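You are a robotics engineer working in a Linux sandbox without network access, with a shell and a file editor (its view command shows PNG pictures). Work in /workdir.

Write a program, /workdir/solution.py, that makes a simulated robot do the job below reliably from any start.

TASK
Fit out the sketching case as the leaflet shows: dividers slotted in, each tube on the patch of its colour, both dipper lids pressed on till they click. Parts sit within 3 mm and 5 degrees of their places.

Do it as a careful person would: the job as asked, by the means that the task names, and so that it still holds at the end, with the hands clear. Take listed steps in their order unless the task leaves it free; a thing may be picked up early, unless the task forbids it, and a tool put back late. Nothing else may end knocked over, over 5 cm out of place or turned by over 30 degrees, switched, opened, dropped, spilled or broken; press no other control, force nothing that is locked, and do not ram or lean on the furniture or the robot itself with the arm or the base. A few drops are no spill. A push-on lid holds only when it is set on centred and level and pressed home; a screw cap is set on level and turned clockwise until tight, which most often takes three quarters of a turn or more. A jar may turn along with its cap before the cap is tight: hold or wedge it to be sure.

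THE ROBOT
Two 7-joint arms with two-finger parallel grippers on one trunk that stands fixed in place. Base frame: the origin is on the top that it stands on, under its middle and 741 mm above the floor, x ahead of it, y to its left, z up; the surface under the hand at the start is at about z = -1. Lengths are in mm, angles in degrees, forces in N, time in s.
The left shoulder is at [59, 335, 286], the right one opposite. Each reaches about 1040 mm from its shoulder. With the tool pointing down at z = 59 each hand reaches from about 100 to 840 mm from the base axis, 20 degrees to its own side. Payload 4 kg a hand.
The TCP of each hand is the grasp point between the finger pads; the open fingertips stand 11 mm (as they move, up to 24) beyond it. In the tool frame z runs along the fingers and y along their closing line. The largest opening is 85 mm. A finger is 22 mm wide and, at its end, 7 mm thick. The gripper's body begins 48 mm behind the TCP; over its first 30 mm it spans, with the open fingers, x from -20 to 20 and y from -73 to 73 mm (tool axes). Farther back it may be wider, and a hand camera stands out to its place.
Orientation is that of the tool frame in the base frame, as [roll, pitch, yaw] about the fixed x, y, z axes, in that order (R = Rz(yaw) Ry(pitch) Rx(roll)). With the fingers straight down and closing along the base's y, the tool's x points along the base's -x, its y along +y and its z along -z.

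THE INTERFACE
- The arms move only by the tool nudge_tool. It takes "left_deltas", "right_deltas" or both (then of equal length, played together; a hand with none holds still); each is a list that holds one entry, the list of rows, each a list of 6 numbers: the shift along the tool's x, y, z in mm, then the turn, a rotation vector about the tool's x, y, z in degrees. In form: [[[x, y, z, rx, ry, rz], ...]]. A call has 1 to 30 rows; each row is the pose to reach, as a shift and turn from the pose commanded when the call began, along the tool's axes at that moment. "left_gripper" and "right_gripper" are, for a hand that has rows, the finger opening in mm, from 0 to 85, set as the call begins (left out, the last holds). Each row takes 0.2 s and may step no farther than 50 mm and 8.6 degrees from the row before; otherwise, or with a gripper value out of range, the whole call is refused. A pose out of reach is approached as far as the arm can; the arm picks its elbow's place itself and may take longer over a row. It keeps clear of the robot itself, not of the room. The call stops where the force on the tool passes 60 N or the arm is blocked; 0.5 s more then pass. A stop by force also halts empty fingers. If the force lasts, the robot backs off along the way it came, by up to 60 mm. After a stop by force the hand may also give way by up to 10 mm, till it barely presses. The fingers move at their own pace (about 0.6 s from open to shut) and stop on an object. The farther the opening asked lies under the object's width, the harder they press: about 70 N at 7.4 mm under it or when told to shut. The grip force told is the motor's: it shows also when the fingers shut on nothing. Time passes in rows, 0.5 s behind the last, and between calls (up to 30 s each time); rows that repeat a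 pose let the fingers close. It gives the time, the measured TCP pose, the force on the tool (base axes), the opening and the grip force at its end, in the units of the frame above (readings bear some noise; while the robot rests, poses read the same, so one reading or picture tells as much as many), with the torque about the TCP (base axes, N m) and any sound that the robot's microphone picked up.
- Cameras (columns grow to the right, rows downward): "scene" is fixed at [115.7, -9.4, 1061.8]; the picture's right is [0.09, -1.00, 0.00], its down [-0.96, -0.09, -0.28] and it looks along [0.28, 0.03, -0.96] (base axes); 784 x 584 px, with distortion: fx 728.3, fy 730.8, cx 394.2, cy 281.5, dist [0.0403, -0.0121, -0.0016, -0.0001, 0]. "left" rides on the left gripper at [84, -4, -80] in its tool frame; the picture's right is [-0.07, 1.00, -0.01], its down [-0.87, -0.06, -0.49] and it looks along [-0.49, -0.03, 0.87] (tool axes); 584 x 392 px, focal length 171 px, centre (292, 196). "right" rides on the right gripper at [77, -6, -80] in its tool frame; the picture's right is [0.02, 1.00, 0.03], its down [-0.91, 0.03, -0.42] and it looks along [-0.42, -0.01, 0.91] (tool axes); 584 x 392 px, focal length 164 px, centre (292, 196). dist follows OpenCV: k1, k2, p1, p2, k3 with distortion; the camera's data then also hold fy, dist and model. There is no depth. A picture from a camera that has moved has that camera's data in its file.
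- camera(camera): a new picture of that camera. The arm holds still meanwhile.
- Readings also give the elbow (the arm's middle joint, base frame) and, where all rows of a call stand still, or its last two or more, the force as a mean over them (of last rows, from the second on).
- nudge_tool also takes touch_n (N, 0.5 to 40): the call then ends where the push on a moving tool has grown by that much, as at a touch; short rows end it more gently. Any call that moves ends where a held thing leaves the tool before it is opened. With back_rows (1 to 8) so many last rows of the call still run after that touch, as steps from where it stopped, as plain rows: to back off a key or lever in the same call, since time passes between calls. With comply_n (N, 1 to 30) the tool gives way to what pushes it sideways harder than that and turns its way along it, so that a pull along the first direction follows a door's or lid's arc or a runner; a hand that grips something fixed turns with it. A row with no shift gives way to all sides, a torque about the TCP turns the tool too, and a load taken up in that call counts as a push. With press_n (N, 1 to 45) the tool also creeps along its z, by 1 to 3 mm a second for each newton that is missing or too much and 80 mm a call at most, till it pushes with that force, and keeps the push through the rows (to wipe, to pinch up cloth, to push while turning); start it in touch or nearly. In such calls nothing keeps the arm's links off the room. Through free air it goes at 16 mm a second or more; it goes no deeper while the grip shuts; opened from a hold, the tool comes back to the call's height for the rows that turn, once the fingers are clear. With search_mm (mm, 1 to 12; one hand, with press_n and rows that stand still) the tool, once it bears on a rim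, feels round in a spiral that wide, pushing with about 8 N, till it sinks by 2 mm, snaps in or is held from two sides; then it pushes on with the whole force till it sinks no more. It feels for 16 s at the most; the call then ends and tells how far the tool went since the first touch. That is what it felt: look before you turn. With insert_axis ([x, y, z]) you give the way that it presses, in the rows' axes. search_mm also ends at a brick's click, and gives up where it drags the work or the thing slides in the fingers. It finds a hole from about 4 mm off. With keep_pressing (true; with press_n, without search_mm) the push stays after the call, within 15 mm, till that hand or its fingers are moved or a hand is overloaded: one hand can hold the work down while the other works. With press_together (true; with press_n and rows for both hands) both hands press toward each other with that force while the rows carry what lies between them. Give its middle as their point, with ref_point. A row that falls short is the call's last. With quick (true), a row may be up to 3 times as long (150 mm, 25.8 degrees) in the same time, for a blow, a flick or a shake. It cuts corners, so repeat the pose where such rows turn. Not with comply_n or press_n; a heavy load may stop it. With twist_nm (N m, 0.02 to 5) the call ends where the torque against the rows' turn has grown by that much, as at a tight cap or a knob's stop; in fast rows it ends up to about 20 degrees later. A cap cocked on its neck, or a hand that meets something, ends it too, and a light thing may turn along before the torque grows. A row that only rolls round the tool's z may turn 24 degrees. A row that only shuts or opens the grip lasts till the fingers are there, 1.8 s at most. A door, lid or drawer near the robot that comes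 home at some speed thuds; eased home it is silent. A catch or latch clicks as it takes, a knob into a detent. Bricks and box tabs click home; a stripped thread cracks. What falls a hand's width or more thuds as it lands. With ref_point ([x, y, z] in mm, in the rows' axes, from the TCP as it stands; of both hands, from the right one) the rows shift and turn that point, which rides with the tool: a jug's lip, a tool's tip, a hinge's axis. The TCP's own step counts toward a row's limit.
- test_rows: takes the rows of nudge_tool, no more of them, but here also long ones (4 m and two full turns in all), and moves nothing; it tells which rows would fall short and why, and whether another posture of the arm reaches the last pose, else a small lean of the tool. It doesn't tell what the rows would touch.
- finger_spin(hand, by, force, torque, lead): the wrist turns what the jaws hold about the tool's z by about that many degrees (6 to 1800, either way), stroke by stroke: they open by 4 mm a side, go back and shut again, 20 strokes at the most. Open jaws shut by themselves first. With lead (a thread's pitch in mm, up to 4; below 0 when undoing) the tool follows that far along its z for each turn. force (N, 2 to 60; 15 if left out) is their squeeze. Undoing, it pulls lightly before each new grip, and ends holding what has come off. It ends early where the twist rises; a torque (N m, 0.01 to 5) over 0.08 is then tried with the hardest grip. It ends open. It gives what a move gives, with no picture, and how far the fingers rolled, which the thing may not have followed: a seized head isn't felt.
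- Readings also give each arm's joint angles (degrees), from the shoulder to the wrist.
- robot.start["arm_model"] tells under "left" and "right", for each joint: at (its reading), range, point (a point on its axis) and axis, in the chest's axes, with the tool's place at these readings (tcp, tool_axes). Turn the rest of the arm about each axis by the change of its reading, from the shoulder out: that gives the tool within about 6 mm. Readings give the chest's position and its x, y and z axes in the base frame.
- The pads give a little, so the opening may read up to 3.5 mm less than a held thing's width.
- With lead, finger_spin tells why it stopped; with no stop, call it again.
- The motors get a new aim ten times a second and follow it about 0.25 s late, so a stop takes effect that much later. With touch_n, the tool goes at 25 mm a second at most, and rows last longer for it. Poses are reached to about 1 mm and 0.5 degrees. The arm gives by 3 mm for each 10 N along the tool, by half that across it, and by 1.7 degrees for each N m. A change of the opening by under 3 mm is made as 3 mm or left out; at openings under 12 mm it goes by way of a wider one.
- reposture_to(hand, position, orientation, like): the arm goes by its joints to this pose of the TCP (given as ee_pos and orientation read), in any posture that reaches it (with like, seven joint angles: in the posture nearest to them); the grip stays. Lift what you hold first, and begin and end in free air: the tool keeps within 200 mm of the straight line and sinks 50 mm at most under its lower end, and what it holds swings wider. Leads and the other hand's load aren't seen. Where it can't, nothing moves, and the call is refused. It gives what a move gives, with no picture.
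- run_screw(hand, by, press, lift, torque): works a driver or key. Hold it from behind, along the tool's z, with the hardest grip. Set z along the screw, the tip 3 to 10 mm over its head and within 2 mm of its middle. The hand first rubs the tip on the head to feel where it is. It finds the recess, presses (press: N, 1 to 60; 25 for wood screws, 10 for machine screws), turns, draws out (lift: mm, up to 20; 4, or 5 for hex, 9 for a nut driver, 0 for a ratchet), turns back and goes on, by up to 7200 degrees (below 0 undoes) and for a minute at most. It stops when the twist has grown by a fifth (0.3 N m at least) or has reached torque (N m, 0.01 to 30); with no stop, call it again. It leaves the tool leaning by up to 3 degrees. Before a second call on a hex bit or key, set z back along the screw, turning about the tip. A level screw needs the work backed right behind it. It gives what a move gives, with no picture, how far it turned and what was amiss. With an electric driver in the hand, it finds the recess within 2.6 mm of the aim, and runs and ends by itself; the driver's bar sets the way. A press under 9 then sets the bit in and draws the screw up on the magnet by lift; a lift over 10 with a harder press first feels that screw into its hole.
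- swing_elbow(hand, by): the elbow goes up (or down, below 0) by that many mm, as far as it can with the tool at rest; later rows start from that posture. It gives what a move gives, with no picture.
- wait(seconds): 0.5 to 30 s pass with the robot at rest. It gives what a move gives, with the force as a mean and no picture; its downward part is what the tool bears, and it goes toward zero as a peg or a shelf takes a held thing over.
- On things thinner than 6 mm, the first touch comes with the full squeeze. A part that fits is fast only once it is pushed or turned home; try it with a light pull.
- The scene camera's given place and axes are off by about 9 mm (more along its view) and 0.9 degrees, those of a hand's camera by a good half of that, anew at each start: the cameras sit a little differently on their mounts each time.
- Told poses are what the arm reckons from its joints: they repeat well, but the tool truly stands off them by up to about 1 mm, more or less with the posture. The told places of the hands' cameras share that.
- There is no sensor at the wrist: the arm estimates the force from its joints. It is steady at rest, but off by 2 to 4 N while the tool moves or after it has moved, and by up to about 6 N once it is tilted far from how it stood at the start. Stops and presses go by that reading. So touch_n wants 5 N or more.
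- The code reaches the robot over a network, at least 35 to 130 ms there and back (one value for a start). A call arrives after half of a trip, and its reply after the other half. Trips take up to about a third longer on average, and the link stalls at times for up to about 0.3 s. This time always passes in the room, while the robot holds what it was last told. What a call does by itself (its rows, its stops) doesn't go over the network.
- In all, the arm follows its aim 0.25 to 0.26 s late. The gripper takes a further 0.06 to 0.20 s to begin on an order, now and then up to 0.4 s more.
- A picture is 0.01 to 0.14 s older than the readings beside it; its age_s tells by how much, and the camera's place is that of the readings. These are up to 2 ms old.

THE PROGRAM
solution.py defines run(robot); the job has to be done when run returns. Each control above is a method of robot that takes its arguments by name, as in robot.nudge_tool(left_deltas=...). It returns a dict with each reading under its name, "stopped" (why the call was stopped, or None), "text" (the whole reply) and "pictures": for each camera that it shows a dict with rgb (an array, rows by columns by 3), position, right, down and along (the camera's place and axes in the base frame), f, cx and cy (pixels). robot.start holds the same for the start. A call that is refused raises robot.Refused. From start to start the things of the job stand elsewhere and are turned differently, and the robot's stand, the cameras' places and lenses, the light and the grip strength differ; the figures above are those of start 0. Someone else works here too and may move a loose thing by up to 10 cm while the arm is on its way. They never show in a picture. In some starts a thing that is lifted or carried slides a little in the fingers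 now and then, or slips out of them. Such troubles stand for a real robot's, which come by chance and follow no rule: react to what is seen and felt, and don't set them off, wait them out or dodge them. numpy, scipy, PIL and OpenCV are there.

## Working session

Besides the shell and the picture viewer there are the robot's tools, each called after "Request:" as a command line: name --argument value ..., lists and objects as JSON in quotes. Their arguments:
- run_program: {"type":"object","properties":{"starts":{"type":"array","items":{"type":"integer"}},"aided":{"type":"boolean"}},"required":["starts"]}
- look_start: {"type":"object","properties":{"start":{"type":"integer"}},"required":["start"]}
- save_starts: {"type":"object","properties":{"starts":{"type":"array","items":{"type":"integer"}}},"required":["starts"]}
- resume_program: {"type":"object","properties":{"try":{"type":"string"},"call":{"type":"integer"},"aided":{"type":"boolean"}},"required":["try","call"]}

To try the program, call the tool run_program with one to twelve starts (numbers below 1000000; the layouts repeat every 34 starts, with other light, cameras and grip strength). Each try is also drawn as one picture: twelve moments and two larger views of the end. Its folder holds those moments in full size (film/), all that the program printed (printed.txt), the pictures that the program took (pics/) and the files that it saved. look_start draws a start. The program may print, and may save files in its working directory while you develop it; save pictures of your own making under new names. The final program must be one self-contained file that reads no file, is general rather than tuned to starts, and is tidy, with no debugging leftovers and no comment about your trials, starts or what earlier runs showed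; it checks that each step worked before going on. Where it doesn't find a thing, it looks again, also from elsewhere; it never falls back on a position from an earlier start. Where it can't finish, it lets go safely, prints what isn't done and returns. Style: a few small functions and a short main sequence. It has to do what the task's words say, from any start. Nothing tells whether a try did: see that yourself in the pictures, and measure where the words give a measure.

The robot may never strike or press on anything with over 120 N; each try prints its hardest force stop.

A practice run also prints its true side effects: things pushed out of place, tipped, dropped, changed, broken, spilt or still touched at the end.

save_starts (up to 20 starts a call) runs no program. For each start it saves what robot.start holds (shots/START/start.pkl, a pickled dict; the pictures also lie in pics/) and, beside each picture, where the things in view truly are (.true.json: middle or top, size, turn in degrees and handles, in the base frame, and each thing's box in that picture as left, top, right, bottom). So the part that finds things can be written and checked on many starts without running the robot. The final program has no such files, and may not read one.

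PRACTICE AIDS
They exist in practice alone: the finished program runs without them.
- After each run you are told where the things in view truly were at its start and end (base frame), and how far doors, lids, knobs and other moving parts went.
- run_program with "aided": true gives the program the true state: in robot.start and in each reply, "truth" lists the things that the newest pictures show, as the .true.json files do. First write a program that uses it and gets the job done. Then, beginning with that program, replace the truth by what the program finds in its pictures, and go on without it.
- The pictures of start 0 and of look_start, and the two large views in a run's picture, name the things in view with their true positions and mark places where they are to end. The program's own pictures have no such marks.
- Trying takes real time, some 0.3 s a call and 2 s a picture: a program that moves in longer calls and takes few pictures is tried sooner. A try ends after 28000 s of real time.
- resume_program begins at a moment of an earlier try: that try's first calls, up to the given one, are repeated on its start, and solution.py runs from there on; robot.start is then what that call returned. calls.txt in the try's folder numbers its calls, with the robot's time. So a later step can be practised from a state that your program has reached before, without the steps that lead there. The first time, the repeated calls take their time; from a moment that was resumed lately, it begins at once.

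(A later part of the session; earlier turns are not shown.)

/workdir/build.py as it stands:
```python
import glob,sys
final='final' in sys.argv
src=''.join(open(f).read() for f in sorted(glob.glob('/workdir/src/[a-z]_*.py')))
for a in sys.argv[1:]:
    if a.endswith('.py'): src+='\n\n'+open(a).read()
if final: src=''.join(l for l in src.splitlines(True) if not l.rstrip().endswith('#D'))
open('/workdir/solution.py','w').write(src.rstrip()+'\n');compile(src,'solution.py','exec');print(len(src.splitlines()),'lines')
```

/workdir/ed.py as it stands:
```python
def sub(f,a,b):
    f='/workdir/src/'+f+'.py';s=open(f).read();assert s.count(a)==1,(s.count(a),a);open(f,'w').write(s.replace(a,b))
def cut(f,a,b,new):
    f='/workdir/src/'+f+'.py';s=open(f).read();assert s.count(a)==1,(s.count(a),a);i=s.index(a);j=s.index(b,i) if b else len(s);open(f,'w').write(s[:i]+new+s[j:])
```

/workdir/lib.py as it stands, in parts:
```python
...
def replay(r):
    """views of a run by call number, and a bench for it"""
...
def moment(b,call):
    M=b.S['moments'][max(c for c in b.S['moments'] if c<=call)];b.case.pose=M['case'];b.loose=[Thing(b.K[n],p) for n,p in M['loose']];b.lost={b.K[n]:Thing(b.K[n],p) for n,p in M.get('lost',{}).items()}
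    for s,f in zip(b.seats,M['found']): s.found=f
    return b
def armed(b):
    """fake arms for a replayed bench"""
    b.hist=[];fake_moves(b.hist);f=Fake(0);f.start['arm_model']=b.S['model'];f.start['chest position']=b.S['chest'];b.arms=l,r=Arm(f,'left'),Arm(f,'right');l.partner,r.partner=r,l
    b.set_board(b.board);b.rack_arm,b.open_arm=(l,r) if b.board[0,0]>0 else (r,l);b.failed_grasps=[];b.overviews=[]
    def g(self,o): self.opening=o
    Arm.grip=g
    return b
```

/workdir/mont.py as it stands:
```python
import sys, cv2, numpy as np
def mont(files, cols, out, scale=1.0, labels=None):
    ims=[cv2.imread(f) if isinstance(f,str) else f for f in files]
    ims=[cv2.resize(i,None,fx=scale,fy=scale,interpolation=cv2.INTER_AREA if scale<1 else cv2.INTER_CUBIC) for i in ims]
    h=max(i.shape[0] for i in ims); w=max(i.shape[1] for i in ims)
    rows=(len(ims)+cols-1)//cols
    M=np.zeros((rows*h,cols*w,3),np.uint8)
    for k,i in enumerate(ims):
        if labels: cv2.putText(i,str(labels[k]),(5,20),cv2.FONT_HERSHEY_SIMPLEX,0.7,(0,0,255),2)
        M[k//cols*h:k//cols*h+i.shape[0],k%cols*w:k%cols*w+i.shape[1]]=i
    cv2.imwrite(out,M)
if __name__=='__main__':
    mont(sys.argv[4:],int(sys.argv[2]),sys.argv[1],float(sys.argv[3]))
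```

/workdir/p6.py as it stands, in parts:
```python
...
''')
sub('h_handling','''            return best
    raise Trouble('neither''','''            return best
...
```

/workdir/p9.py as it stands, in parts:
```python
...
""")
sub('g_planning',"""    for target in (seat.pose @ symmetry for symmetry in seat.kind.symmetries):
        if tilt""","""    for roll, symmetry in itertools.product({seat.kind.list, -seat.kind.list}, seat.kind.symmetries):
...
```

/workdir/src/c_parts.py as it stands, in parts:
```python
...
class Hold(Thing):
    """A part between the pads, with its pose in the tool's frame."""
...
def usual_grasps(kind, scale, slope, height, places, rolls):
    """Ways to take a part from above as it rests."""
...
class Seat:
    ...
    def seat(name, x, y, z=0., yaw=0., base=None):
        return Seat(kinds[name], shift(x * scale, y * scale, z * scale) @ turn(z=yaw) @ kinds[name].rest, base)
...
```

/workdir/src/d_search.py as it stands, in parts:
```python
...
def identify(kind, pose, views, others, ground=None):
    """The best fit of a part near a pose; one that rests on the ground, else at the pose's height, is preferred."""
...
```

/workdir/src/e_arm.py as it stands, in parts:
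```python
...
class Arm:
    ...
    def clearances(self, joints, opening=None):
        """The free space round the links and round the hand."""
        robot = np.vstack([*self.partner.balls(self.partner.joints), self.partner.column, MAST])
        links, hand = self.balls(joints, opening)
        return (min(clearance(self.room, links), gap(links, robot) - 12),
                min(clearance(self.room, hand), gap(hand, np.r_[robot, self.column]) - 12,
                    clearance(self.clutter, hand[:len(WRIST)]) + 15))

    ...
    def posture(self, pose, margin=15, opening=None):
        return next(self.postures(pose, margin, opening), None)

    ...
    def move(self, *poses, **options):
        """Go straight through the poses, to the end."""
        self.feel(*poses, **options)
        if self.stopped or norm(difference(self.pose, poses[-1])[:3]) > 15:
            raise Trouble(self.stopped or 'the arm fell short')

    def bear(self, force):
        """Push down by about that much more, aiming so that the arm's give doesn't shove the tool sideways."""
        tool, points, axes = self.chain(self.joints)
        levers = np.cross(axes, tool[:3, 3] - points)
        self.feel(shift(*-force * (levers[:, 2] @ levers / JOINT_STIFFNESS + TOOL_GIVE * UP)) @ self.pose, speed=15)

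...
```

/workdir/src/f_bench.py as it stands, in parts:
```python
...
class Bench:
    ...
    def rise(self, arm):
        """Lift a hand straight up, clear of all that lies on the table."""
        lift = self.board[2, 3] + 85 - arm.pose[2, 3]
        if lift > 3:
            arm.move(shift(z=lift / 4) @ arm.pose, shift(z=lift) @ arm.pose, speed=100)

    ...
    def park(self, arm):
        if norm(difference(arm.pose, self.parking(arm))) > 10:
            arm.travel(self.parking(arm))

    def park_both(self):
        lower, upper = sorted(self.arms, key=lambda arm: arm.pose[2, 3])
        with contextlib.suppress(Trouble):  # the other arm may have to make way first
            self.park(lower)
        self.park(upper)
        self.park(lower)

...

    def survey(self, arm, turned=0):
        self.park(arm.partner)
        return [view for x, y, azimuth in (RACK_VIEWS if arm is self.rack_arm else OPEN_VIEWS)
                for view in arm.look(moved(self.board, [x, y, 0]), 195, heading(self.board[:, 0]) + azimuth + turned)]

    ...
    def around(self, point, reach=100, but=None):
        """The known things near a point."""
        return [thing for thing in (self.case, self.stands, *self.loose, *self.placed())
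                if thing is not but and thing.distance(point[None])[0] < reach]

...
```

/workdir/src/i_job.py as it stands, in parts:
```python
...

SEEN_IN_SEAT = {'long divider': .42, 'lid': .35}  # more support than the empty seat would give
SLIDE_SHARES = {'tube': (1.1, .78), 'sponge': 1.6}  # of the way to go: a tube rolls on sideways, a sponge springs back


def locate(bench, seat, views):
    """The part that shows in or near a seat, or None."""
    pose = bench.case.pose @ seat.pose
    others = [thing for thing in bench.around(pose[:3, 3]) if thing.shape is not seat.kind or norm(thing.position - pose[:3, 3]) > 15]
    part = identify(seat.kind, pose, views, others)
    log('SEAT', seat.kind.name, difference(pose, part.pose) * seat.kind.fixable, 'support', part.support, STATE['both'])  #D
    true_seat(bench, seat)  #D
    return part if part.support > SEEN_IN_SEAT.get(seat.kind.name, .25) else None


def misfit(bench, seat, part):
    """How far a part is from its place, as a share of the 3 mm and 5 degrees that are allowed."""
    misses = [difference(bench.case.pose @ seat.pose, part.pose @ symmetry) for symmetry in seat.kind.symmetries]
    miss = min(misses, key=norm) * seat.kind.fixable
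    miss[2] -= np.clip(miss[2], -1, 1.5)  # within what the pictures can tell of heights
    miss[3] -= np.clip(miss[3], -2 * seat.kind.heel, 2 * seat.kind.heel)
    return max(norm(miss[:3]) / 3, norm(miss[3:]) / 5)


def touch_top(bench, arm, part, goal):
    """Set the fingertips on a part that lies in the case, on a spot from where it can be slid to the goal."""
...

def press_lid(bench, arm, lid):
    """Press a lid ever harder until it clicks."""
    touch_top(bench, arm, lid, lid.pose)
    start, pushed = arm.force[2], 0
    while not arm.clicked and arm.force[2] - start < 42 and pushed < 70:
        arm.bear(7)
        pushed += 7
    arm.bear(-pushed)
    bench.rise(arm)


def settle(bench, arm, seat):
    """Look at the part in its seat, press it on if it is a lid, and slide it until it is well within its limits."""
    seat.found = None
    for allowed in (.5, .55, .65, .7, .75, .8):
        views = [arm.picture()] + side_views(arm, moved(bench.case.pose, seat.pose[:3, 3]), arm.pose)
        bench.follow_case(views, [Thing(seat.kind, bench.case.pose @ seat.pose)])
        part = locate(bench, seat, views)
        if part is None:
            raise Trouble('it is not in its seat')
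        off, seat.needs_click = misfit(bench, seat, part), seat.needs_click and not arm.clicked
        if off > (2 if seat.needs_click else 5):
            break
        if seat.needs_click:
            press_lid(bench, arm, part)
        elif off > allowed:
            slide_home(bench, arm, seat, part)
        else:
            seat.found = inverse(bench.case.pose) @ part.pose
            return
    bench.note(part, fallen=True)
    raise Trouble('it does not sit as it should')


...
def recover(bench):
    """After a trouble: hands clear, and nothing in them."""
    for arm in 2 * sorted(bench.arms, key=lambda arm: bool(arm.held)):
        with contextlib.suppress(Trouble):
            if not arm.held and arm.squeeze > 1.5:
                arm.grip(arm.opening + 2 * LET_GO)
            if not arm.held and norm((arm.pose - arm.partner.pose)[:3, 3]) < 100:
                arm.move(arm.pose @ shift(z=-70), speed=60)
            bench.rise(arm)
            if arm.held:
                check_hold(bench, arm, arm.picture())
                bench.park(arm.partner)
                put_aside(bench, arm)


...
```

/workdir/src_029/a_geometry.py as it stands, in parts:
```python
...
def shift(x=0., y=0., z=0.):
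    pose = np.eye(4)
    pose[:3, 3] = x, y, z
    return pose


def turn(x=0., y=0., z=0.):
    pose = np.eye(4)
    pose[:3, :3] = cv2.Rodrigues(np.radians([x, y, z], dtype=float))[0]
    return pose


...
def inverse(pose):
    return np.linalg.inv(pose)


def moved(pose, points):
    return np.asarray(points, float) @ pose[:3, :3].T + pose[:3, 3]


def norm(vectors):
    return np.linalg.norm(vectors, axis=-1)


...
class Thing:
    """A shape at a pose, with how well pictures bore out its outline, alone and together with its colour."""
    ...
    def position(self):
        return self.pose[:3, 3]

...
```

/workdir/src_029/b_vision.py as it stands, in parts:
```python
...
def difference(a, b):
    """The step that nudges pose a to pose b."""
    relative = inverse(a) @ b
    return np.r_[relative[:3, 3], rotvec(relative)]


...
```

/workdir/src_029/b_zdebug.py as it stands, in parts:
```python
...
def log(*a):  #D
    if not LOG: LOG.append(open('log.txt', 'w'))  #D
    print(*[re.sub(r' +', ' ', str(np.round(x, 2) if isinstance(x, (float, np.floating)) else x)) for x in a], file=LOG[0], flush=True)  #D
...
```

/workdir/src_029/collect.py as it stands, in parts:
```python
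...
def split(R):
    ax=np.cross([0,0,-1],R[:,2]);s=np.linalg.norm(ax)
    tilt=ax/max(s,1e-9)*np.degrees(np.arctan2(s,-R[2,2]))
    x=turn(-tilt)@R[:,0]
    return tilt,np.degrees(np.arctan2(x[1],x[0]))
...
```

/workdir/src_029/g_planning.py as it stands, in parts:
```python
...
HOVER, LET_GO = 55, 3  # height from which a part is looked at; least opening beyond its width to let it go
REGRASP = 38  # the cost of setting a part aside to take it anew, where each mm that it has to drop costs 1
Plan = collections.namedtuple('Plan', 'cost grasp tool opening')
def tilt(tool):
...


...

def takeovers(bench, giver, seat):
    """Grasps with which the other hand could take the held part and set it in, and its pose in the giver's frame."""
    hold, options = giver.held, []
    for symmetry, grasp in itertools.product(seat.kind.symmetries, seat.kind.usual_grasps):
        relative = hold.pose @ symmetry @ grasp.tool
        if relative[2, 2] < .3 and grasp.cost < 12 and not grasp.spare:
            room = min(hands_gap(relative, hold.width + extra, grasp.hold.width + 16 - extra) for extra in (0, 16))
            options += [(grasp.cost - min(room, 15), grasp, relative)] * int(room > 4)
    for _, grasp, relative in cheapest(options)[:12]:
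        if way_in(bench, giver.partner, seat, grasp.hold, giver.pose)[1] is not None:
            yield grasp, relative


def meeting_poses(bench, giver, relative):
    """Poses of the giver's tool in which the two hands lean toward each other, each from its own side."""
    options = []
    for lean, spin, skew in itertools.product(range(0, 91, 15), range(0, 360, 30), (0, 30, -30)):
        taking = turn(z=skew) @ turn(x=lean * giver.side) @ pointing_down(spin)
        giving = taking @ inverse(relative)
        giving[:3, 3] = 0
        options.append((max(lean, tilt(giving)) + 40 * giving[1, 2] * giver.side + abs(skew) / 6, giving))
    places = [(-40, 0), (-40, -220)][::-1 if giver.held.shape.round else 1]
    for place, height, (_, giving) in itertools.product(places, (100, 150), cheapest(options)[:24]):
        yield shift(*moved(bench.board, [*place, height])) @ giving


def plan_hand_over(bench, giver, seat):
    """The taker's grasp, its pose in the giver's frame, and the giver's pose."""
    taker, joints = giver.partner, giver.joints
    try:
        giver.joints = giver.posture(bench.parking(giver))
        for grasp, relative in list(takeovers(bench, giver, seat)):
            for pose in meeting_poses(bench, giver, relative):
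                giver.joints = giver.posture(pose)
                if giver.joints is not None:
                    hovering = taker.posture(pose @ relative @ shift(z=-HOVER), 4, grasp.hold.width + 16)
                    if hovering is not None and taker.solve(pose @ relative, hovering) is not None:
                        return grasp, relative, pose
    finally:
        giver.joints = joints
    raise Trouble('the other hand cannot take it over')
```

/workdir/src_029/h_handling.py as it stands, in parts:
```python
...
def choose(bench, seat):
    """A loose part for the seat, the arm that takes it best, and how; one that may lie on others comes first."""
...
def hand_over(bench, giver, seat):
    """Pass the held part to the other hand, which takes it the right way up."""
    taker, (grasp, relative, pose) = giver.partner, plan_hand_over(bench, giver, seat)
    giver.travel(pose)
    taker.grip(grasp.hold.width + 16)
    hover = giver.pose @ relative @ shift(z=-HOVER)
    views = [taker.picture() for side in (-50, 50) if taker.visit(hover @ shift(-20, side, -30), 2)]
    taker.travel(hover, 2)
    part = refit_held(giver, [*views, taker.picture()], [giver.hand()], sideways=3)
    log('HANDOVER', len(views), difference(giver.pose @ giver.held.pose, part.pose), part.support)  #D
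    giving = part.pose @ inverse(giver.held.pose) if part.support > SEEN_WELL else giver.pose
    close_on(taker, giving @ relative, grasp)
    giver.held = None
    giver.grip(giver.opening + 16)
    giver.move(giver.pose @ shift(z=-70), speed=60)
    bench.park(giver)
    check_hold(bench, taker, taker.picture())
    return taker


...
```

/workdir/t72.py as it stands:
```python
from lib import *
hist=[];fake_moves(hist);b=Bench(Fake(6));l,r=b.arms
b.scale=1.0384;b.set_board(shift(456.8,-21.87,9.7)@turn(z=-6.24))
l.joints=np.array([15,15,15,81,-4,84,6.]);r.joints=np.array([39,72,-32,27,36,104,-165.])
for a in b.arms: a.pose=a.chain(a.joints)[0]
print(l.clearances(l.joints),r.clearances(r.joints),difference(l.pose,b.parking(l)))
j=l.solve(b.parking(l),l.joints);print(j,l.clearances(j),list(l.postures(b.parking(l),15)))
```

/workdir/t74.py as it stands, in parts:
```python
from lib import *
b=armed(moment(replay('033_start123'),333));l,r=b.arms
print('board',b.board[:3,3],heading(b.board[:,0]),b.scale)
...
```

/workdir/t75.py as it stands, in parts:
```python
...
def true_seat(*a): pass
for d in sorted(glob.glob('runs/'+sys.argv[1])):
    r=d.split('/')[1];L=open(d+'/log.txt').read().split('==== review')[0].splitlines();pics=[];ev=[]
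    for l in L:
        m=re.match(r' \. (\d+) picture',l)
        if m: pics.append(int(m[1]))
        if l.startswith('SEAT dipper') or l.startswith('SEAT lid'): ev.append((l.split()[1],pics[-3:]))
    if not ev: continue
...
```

```bash
cd /workdir && cp -r src src_033 && cat > e4.py <<'E'
from ed import *
sub('i_job', """SEEN_IN_SEAT = {'long divider': .42, 'lid': .35}  # more support than the empty seat would give
""", "")
cut('i_job', 'def locate(', 'def misfit(', '''def locate(bench, seat, views):
    """The part that shows in or near a seat, or None if an empty slot or a bare dipper would look as much like it."""
    def seen_in(each):
        pose = bench.case.pose @ each.pose
        others = [thing for thing in bench.around(pose[:3, 3])
                  if thing.shape not in (seat.kind, each.kind) or norm((thing.pose - pose)[:2, 3]) > 15]
        return identify(each.kind, pose, views, others)
    part = seen_in(seat)
    empty = .8 * seen_in(seat.base).support if seat.base else .42 * (seat.kind.name == 'long divider')
    log('SEAT', seat.kind.name, difference(bench.case.pose @ seat.pose, part.pose) * seat.kind.fixable, 'support', part.support, 'empty', empty)  #D
    true_seat(bench, seat)  #D
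    return part if part.support > max(empty, .25) else None


''')
cut('i_job', 'def press_lid(', 'def settle(', '''def press_lid(bench, arm, seat, lid):
    """Press a lid ever harder until it clicks."""
    touch_top(bench, arm, lid, lid.pose)
    start, pushed = arm.force[2], 0
    while not arm.clicked and arm.force[2] - start < 42 and pushed < 70:
        arm.bear(7)
        pushed += 7
    arm.bear(-pushed)
    seat.needs_click = not arm.clicked
    bench.rise(arm)


''')
sub('i_job', "        off, seat.needs_click = misfit(bench, seat, part), seat.needs_click and not arm.clicked\n", "        off = misfit(bench, seat, part)\n")
sub('i_job', "            press_lid(bench, arm, part)\n", "            press_lid(bench, arm, seat, part)\n")
sub('f_bench', """    def survey(self, arm, turned=0):
        self.park(arm.partner)
""", """    def survey(self, arm, turned=0):
        self.park_both()
""")
sub('g_planning', "places = [(-40, 0), (-40, -220)]", "places = [(-40, -60), (-40, -220)]")
sub('g_planning', """                if giver.joints is not None:
                    hovering""", """                if giver.joints is not None and giver.posture(pose @ shift(z=-BACK_OFF), 25) is not None:
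                    hovering""")
sub('g_planning', """REGRASP = 38 """, """BACK_OFF = 70  # how far a hand draws back from the other one
REGRASP = 38 """)
sub('h_handling', "giver.move(giver.pose @ shift(z=-70), speed=60)", "giver.move(giver.pose @ shift(z=-BACK_OFF), speed=60)")
sub('i_job', "arm.move(arm.pose @ shift(z=-70), speed=60)", "arm.move(arm.pose @ shift(z=-BACK_OFF), speed=60)")
E
python3 e4.py && grep -n BRUSH_RESTS src/c_parts.py | head -2 && python3 build.py && timeout 560 python3 t27.py 21 0 1 5 8 13
```

```text
7:LONG_SLOTS, SHORT_NOTCHES, BRUSH_RESTS = (.93, -52.73), (-24.45, -78.08), (-71.43, -93.5)
39:             for x in BRUSH_RESTS for y in (-49.9, 49.9) for side in (-1, 1)]
1959 lines
0
  short divider r c85 t0 w22 lean90 HO giver t60 taker t30 c0 gap44 [-40. -60. 100.] v2 1s
  short divider r c78 t0 w22 lean89 HO giver t45 taker t45 c9 gap15 [-40. -60. 100.] v1 1s
  long divider r c77 t0 w22 lean90 HO giver t45 taker t45 c2 gap49 [-40. -60. 100.] v2 1s
  long divider r c54 t0 w3 lean180 HO giver t90 taker t90 c0 gap15 [-40. -60. 150.] v0 8s
  dipper r c53 t0 w40 lean90 HO giver t45 taker t45 c0 gap8 [ -40. -220.  100.] v2 2s
  dipper r c52 t0 w40 lean90 HO giver t45 taker t44 c0 gap8 [ -40. -220.  100.] v1 2s
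  dipper r c52 t0 w40 lean180 HO giver t90 taker t90 c0 gap8 [ -40. -220.  150.] v2 5s
  lid r c52 t0 w42 lean180 HO giver t90 taker t90 c0 gap9 [ -40. -220.  150.] v2 2s
  soap r c53 t0 w42 lean90 HO giver t45 taker t44 c0 gap9 [ -40. -220.  100.] v1 4s
  tape r c52 t0 w41 lean89 HO giver t45 taker t44 c0 gap9 [ -40. -220.  100.] v1 4s
5
  short divider r c84 t0 w23 lean90 HO giver t45 taker t45 c0 gap45 [-40. -60. 100.] v1 1s
  short divider r c73 t0 w23 lean89 HO giver t45 taker t44 c9 gap16 [-40. -60. 100.] v2 1s
  long divider r c73 t0 w23 lean90 HO giver t45 taker t45 c2 gap52 [-40. -60. 100.] v2 3s
  long divider r c54 t0 w3 lean180 HO giver t90 taker t90 c0 gap17 [-40. -60. 150.] v0 9s
  dipper r c53 t0 w41 lean90 HO giver t45 taker t45 c0 gap9 [ -40. -220.  100.] v2 2s
  dipper r c52 t0 w41 lean90 HO giver t45 taker t44 c0 gap9 [ -40. -220.  100.] v1 2s
  dipper r c52 t0 w41 lean180 HO giver t90 taker t90 c0 gap9 [ -40. -220.  150.] v2 5s
  lid r c52 t0 w43 lean180 HO giver t90 taker t90 c0 gap10 [ -40. -220.  150.] v2 2s
  soap r c53 t0 w43 lean90 HO giver t45 taker t44 c0 gap10 [ -40. -220.  100.] v1 4s
  tape r c52 t0 w43 lean89 HO giver t45 taker t44 c0 gap10 [ -40. -220.  100.] v1 4s
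13
  short divider r c84 t0 w22 lean90 HO giver t45 taker t45 c0 gap45 [-40. -60. 100.] v1 1s
  short divider r c76 t0 w22 lean89 HO giver t45 taker t44 c9 gap15 [-40. -60. 100.] v2 1s
  long divider r c75 t0 w22 lean90 HO giver t45 taker t45 c2 gap51 [-40. -60. 100.] v2 3s
  long divider r c54 t0 w3 lean180 HO giver t90 taker t90 c0 gap16 [-40. -60. 150.] v0 10s
  dipper r c53 t0 w40 lean90 HO giver t45 taker t45 c0 gap9 [ -40. -220.  100.] v2 2s
  dipper r c52 t0 w40 lean90 HO giver t45 taker t44 c0 gap9 [ -40. -220.  100.] v1 2s
  dipper r c52 t0 w40 lean180 HO giver t90 taker t90 c0 gap9 [ -40. -220.  150.] v2 5s
  lid r c52 t0 w42 lean180 HO giver t90 taker t90 c0 gap10 [ -40. -220.  150.] v2 2s
  soap r c53 t0 w42 lean90 HO giver t45 taker t44 c0 gap10 [ -40. -220.  100.] v1 4s
  tape r c52 t0 w42 lean89 HO giver t45 taker t44 c0 gap9 [ -40. -220.  100.] v1 4s
21
  short divider r c85 t0 w21 lean90 HO giver t45 taker t45 c0 gap42 [-40. -60. 100.] v2 1s
  short divider r c82 t0 w21 lean89 HO giver t45 taker t44 c9 gap15 [-40. -60. 100.] v2 1s
  long divider r c82 t0 w21 lean90 HO giver t45 taker t45 c2 gap47 [-40. -60. 100.] v2 1s
  long divider r c54 t0 w3 lean180 HO giver t90 taker t90 c0 gap14 [-40. -60. 150.] v0 8s
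  dipper r c53 t0 w38 lean90 HO giver t45 taker t45 c0 gap8 [ -40. -220.  100.] v2 2s
  dipper r c52 t0 w38 lean90 HO giver t45 taker t44 c0 gap8 [ -40. -220.  100.] v1 2s
  dipper r c52 t0 w38 lean180 HO giver t90 taker t90 c0 gap8 [ -40. -220.  150.] v2 5s
  lid r c52 t0 w40 lean180 HO giver t90 taker t90 c0 gap9 [ -40. -220.  150.] v2 2s
  soap r c53 t0 w40 lean90 HO giver t45 taker t44 c0 gap9 [ -40. -220.  100.] v1 4s
  tape r c52 t0 w40 lean89 HO giver t45 taker t44 c0 gap8 [ -40. -220.  100.] v1 4s
1
  short divider r c85 t0 w21 lean90 HO giver t45 taker t45 c0 gap42 [-40. -60. 100.] v2 1s
  short divider r c81 t0 w21 lean89 HO giver t45 taker t44 c9 gap15 [-40. -60. 100.] v2 1s
  long divider r c81 t0 w21 lean90 HO giver t45 taker t45 c2 gap47 [-40. -60. 100.] v2 1s
  long divider r c54 t0 w3 lean180 HO giver t90 taker t90 c0 gap14 [-40. -60. 150.] v0 6s
  dipper r c53 t0 w39 lean90 HO giver t45 taker t45 c0 gap8 [ -40. -220.  100.] v2 2s
  dipper r c52 t0 w39 lean90 HO giver t45 taker t44 c0 gap8 [ -40. -220.  100.] v1 2s
  dipper r c52 t0 w39 lean180 HO giver t90 taker t90 c0 gap8 [ -40. -220.  150.] v2 5s
  lid r c52 t0 w41 lean180 HO giver t90 taker t90 c0 gap9 [ -40. -220.  150.] v2 2s
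  soap r c53 t0 w40 lean90 HO giver t45 taker t44 c0 gap9 [ -40. -220.  100.] v1 4s
  tape r c52 t0 w40 lean89 HO giver t45 taker t44 c0 gap9 [ -40. -220.  100.] v1 4s
8
  short divider l c87 t0 w22 lean90 HO giver t45 taker t45 c0 gap43 [-40. -60. 100.] v2 1s
  short divider l c79 t0 w22 lean89 HO giver t45 taker t44 c9 gap15 [-40. -60. 100.] v2 1s
  long divider l c79 t0 w22 lean89 HO giver t45 taker t44 c2 gap48 [-40. -60. 100.] v2 2s
  long divider l c54 t0 w3 lean180 HO giver t90 taker t90 c0 gap15 [-40. -60. 150.] v0 10s
  dipper l c53 t0 w39 lean90 HO giver t45 taker t45 c0 gap8 [ -40. -220.  100.] v2 3s
  dipper l c52 t0 w39 lean90 HO giver t45 taker t45 c0 gap8 [ -40. -220.  100.] v2 2s
  dipper l c52 t0 w39 lean180 HO giver t90 taker t75 c5 gap8 [ -40. -220.  150.] v2 13s
  lid l c52 t0 w41 lean180 HO giver t90 taker t75 c5 gap9 [ -40. -220.  150.] v2 8s
  soap l c53 t0 w41 lean90 HO giver t45 taker t44 c0 gap9 [ -40. -220.  100.] v1 5s
  tape l c52 t0 w41 lean89 HO giver t45 taker t44 c0 gap9 [ -40. -220.  100.] v1 5s
```

```bash
cd /workdir && cat > t76.py <<'E'
from lib import *
import re
def true_seat(*a): pass
# lid check on 112
d='runs/033_start112';pics=[];ev=[]
for l in open(d+'/log.txt'):
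    m=re.match(r' \. (\d+) picture',l)
    if m: pics.append(int(m[1]))
    if l.startswith('SEAT dipper') or l.startswith('SEAT lid'): ev.append((l.split()[1],pics[-3:]))
b=replay('033_start112')
for name,p in ev[:7]:
    moment(b,p[-1]+40);V=[b.V[n] for n in p]
    seat=min((s for s in b.seats if s.base),key=lambda s:norm((b.case.pose@s.pose)[:2,3]-V[0].blockers[0].position[:2]))
    part=locate(b,seat,V);print(name,p,part and round(part.support,2))
# upside-down divider in the rack arm
b=armed(moment(replay('033_start123'),320));b.loose=[]
seat=next(s for s in b.seats if s.kind.name=='short divider' and s.found is None);K=seat.kind
for a in b.arms: b.park(a)
b.loose=[Thing(K,b.board@shift(27.7,332.9,4.3)@turn(z=180)@turn(x=-138.3))]
part,arm,(cost,g,tool,op)=choose(b,seat) if 0 else (None,b.rack_arm,(0,K.usual_grasps[0],None,20))
arm.held=Hold(K,shift(z=22)@turn(x=0),3.7);arm.opening=3.7
print('lean',min(tilt(seat.pose@s@inverse(arm.held.pose)) for s in K.symmetries))
g2,rel,P=plan_hand_over(b,arm,seat);print(tilt(P),tilt(P@rel),moved(inverse(b.board),P[:3,3]))
q=arm.posture(P@shift(z=-70));print(arm.clearances(q))
E
python3 t76.py; python3 t72.py 2>&1 | tail -5; python3 build.py
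```

```text
(np.float64(54.20886679660947), np.float64(22.080366537918678)) (np.float64(22.313132136360068), np.float64(22.080366537918678)) [ 8.12  6.42  2.06  0.09 -0.51  0.14]
[15.64 16.51 14.98 79.36 -4.23 84.67  5.38] (np.float64(60.031112732799215), np.float64(12.213719248418059)) []
1959 linesTraceback (most recent call last):
  File "/workdir/t76.py", line 14, in <module>
    part=locate(b,seat,V);print(name,p,part and round(part.support,2))
  File "/workdir/src/i_job.py", line 16, in locate
    true_seat(bench, seat)  #D
    ~~~~~~~~~^^^^^^^^^^^^^
  File "/workdir/src/b_zdebug.py", line 41, in true_seat
    pose = bench.case.pose @ seat.pose; t = true_one(seat.kind, pose)  #D
                                            ~~~~~~~~^^^^^^^^^^^^^^^^^
  File "/workdir/src/b_zdebug.py", line 35, in true_one
    near = [t for t in STATE['truth'] if all(w in t['name'] for w in kind.name.split()) and 'centre' in t]  #D
                       ~~~~~^^^^^^^^^
KeyError: 'truth'
```

```bash
cd /workdir && sed -i 's/^def true_seat.*/STATE["truth"]=[]/' t76.py && python3 t76.py; cat src/b_zdebug.py src/z_debug.py | cut -c1-220
```

```text
dipper [547, 549, 551] None
dipper [576, 578, 580] None
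lid [608, 610, 612] 0.38
lid [622, 624, 626] 0.35
lid [643, 645, 647] 0.36
lid [661, 663, 665] 0.39
lid [680, 682, 684] 0.38
lean 180.0
import pickle, time, re  #D
np.set_printoptions(suppress=True, precision=2, linewidth=250)  #D
LOG, SEEN, STATE = [], [], {}  #D
def log(*a):  #D
    if not LOG: LOG.append(open('log.txt', 'w'))  #D
    print(*[re.sub(r' +', ' ', str(np.round(x, 2) if isinstance(x, (float, np.floating)) else x)) for x in a], file=LOG[0], flush=True)  #D
def trace(arm, reply):  #D
    STATE['reply'] = reply  #D
    if reply['t'] > 0: STATE['calls'] = STATE.get('calls', 0) + 1  #D
    known = ('left', 'right', 'chest', 'text', 'pictures', 'stopped', 'truth', 'arm_model', 'stops so', 'hardest')  #D
    extra = {k: v for k, v in reply.items() if k != 't' and not k.startswith(known)}  #D
    at = arm.pose if arm.room is None else inverse(arm.room.pose) @ arm.pose  #D
    log('   .', STATE.get('calls'), arm.name[0], 't', reply['t'], at[:3, 3], 'az', heading(at[:, 0]), swing(-UP, at[:3, 2])[:2], 'F', arm.force, 'M', arm.torque, 'w', arm.opening, arm.squeeze, 'J', arm.joints.round().ast
def record(arm, view, reply):  #D
    STATE['truth'] = reply.get('truth', [])  #D
    STATE['calls'] = view.number = STATE.get('calls', 0) + 1  #D
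    if not arm: SEEN.append(dict(n=view.number, hand='scene', held=None, truth=[]))  #D
    else: SEEN.append(dict(n=view.number, hand=arm.name, tool=arm.pose, w=arm.opening, truth=STATE['truth'], held=arm.held and (arm.held.shape.name, arm.held.pose)))  #D
    log('   . %d' % view.number, 'picture' if arm else 'scene')  #D
    save()  #D
def told(part, frame):  #D
    p = inverse(frame) @ part.pose  #D
    s = '%s %s yaw %.1f tilt %s support %.2f' % (part.shape.name, p[:3, 3].round(1), heading(p[:, 0]), swing(UP, p[:3, 2])[:2].round(1), part.support)  #D
    return s  #D
def dump(bench, name):  #D
    log('====', name, 'call', STATE['calls'], 'cpu', time.process_time(), 'MB', __import__('resource').getrusage(0).ru_maxrss // 1024)  #D
    STATE['bench'] = bench  #D
    STATE.setdefault('moments', {})[STATE['calls']] = dict(case=bench.case.pose, loose=[(p.shape.name, p.pose) for p in bench.loose], found=[s.found for s in bench.seats], lost={k.name: p.pose for k, p in bench.lost.item
    save()  #D
def save():  #D
    bench = STATE.get('bench')  #D
    if bench: start = bench.arms[0].robot.start  #D
    if bench: pickle.dump(dict(seen=SEEN, moments=STATE['moments'], model=start['arm_model'], chest=start['chest position'], scale=bench.scale, board=bench.board, case=bench.case.pose, lens={a.name: (a.lens.mount, a.lens
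def true_one(kind, pose):  #D
    near = [t for t in STATE['truth'] if all(w in t['name'] for w in kind.name.split()) and 'centre' in t]  #D
    return min(near, key=lambda t: norm(t['centre'] - pose[:3, 3]), default=None)  #D
def true_hold(arm, pose):  #D
    t = true_one(arm.held.shape, pose)  #D
    if t: log('truehold', arm.held.shape.name, (t['centre'] - pose[:3, 3]) @ arm.pose[:3, :3], 'tilt', t.get('tilt'), norm(swing(pose[:3, 2], UP)))  #D
def true_seat(bench, seat):  #D
    pose = bench.case.pose @ seat.pose; t = true_one(seat.kind, pose)  #D
    if t: log('trueseat', seat.kind.name, (t['centre'] - pose[:3, 3]) @ pose[:3, :3], 'yaw', (t.get('yaw', 0) - heading(pose[:, 0]) + 45) % 90 - 45, 'tilt', t.get('tilt'))  #D
def true_miss(part):  #D
    t = true_one(part.shape, part.pose)  #D
    return t and 'true %s tilt %s' % ((t['centre'] - part.position).round(), t.get('tilt'))  #D
def sabotage(bench, arm, stops): pass  #D
def guarded(f):  #D
    def g(robot):  #D
        try: f(robot)  #D
        except Exception as e:  #D
            import traceback; log(traceback.format_exc()); print('CRASH', repr(e))  #D
    return g  #D
run = guarded(run)  #DTraceback (most recent call last):
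  File "/workdir/t76.py", line 23, in <module>
    g2,rel,P=plan_hand_over(b,arm,seat);print(tilt(P),tilt(P@rel),moved(inverse(b.board),P[:3,3]))
             ~~~~~~~~~~~~~~^^^^^^^^^^^^
  File "/workdir/src/g_planning.py", line 194, in plan_hand_over
    raise Trouble('the other hand cannot take it over')
lib.Trouble: the other hand cannot take it over
```

```bash
cd /workdir && cat > t77.py <<'E'
from lib import *
b=armed(moment(replay('033_start123'),320));b.loose=[]
seat=next(s for s in b.seats if s.kind.name=='short divider' and s.found is None);K=seat.kind
for a in b.arms: b.park(a)
arm=b.rack_arm
for H in (next(e for e in b.S['seen'] if e['n']==320)['held'][1],shift(z=22),shift(x=25,z=22),shift(x=-25,z=22)):
    arm.held=Hold(K,H,3.7);arm.opening=3.7;t=time.time()
    print(H[:3,3],'lean',min(tilt(seat.pose@s@inverse(arm.held.pose)) for s in K.symmetries),'takeovers',len(list(takeovers(b,arm,seat))))
    try:
        g2,rel,P=plan_hand_over(b,arm,seat);print(tilt(P),tilt(P@rel),moved(inverse(b.board),P[:3,3]))
        q=arm.posture(P@shift(z=-70));print(arm.clearances(q),time.time()-t)
    except Trouble as e: print(e)
E
python3 t77.py
```

```text
[-36.74  -0.    23.1 ] lean 179.97512599710106 takeovers 12
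89.99999999999999 89.99999999999999 [-40. -60. 150.]
(np.float64(38.65549151718977), np.float64(38.151909554638735)) 0.3699307441711426
[ 0.  0. 22.] lean 180.0 takeovers 0
the other hand cannot take it over
[25.  0. 22.] lean 180.0 takeovers 12
90.00000000000001 89.99999999999999 [-40. -60. 150.]
(np.float64(38.66026336582337), np.float64(38.15661838511835)) 0.31087517738342285
[-25.   0.  22.] lean 180.0 takeovers 4
90.00000000000001 89.99999999999999 [-40. -60. 150.]
(np.float64(38.66019856997434), np.float64(38.15659774502325)) 0.3674609661102295
```

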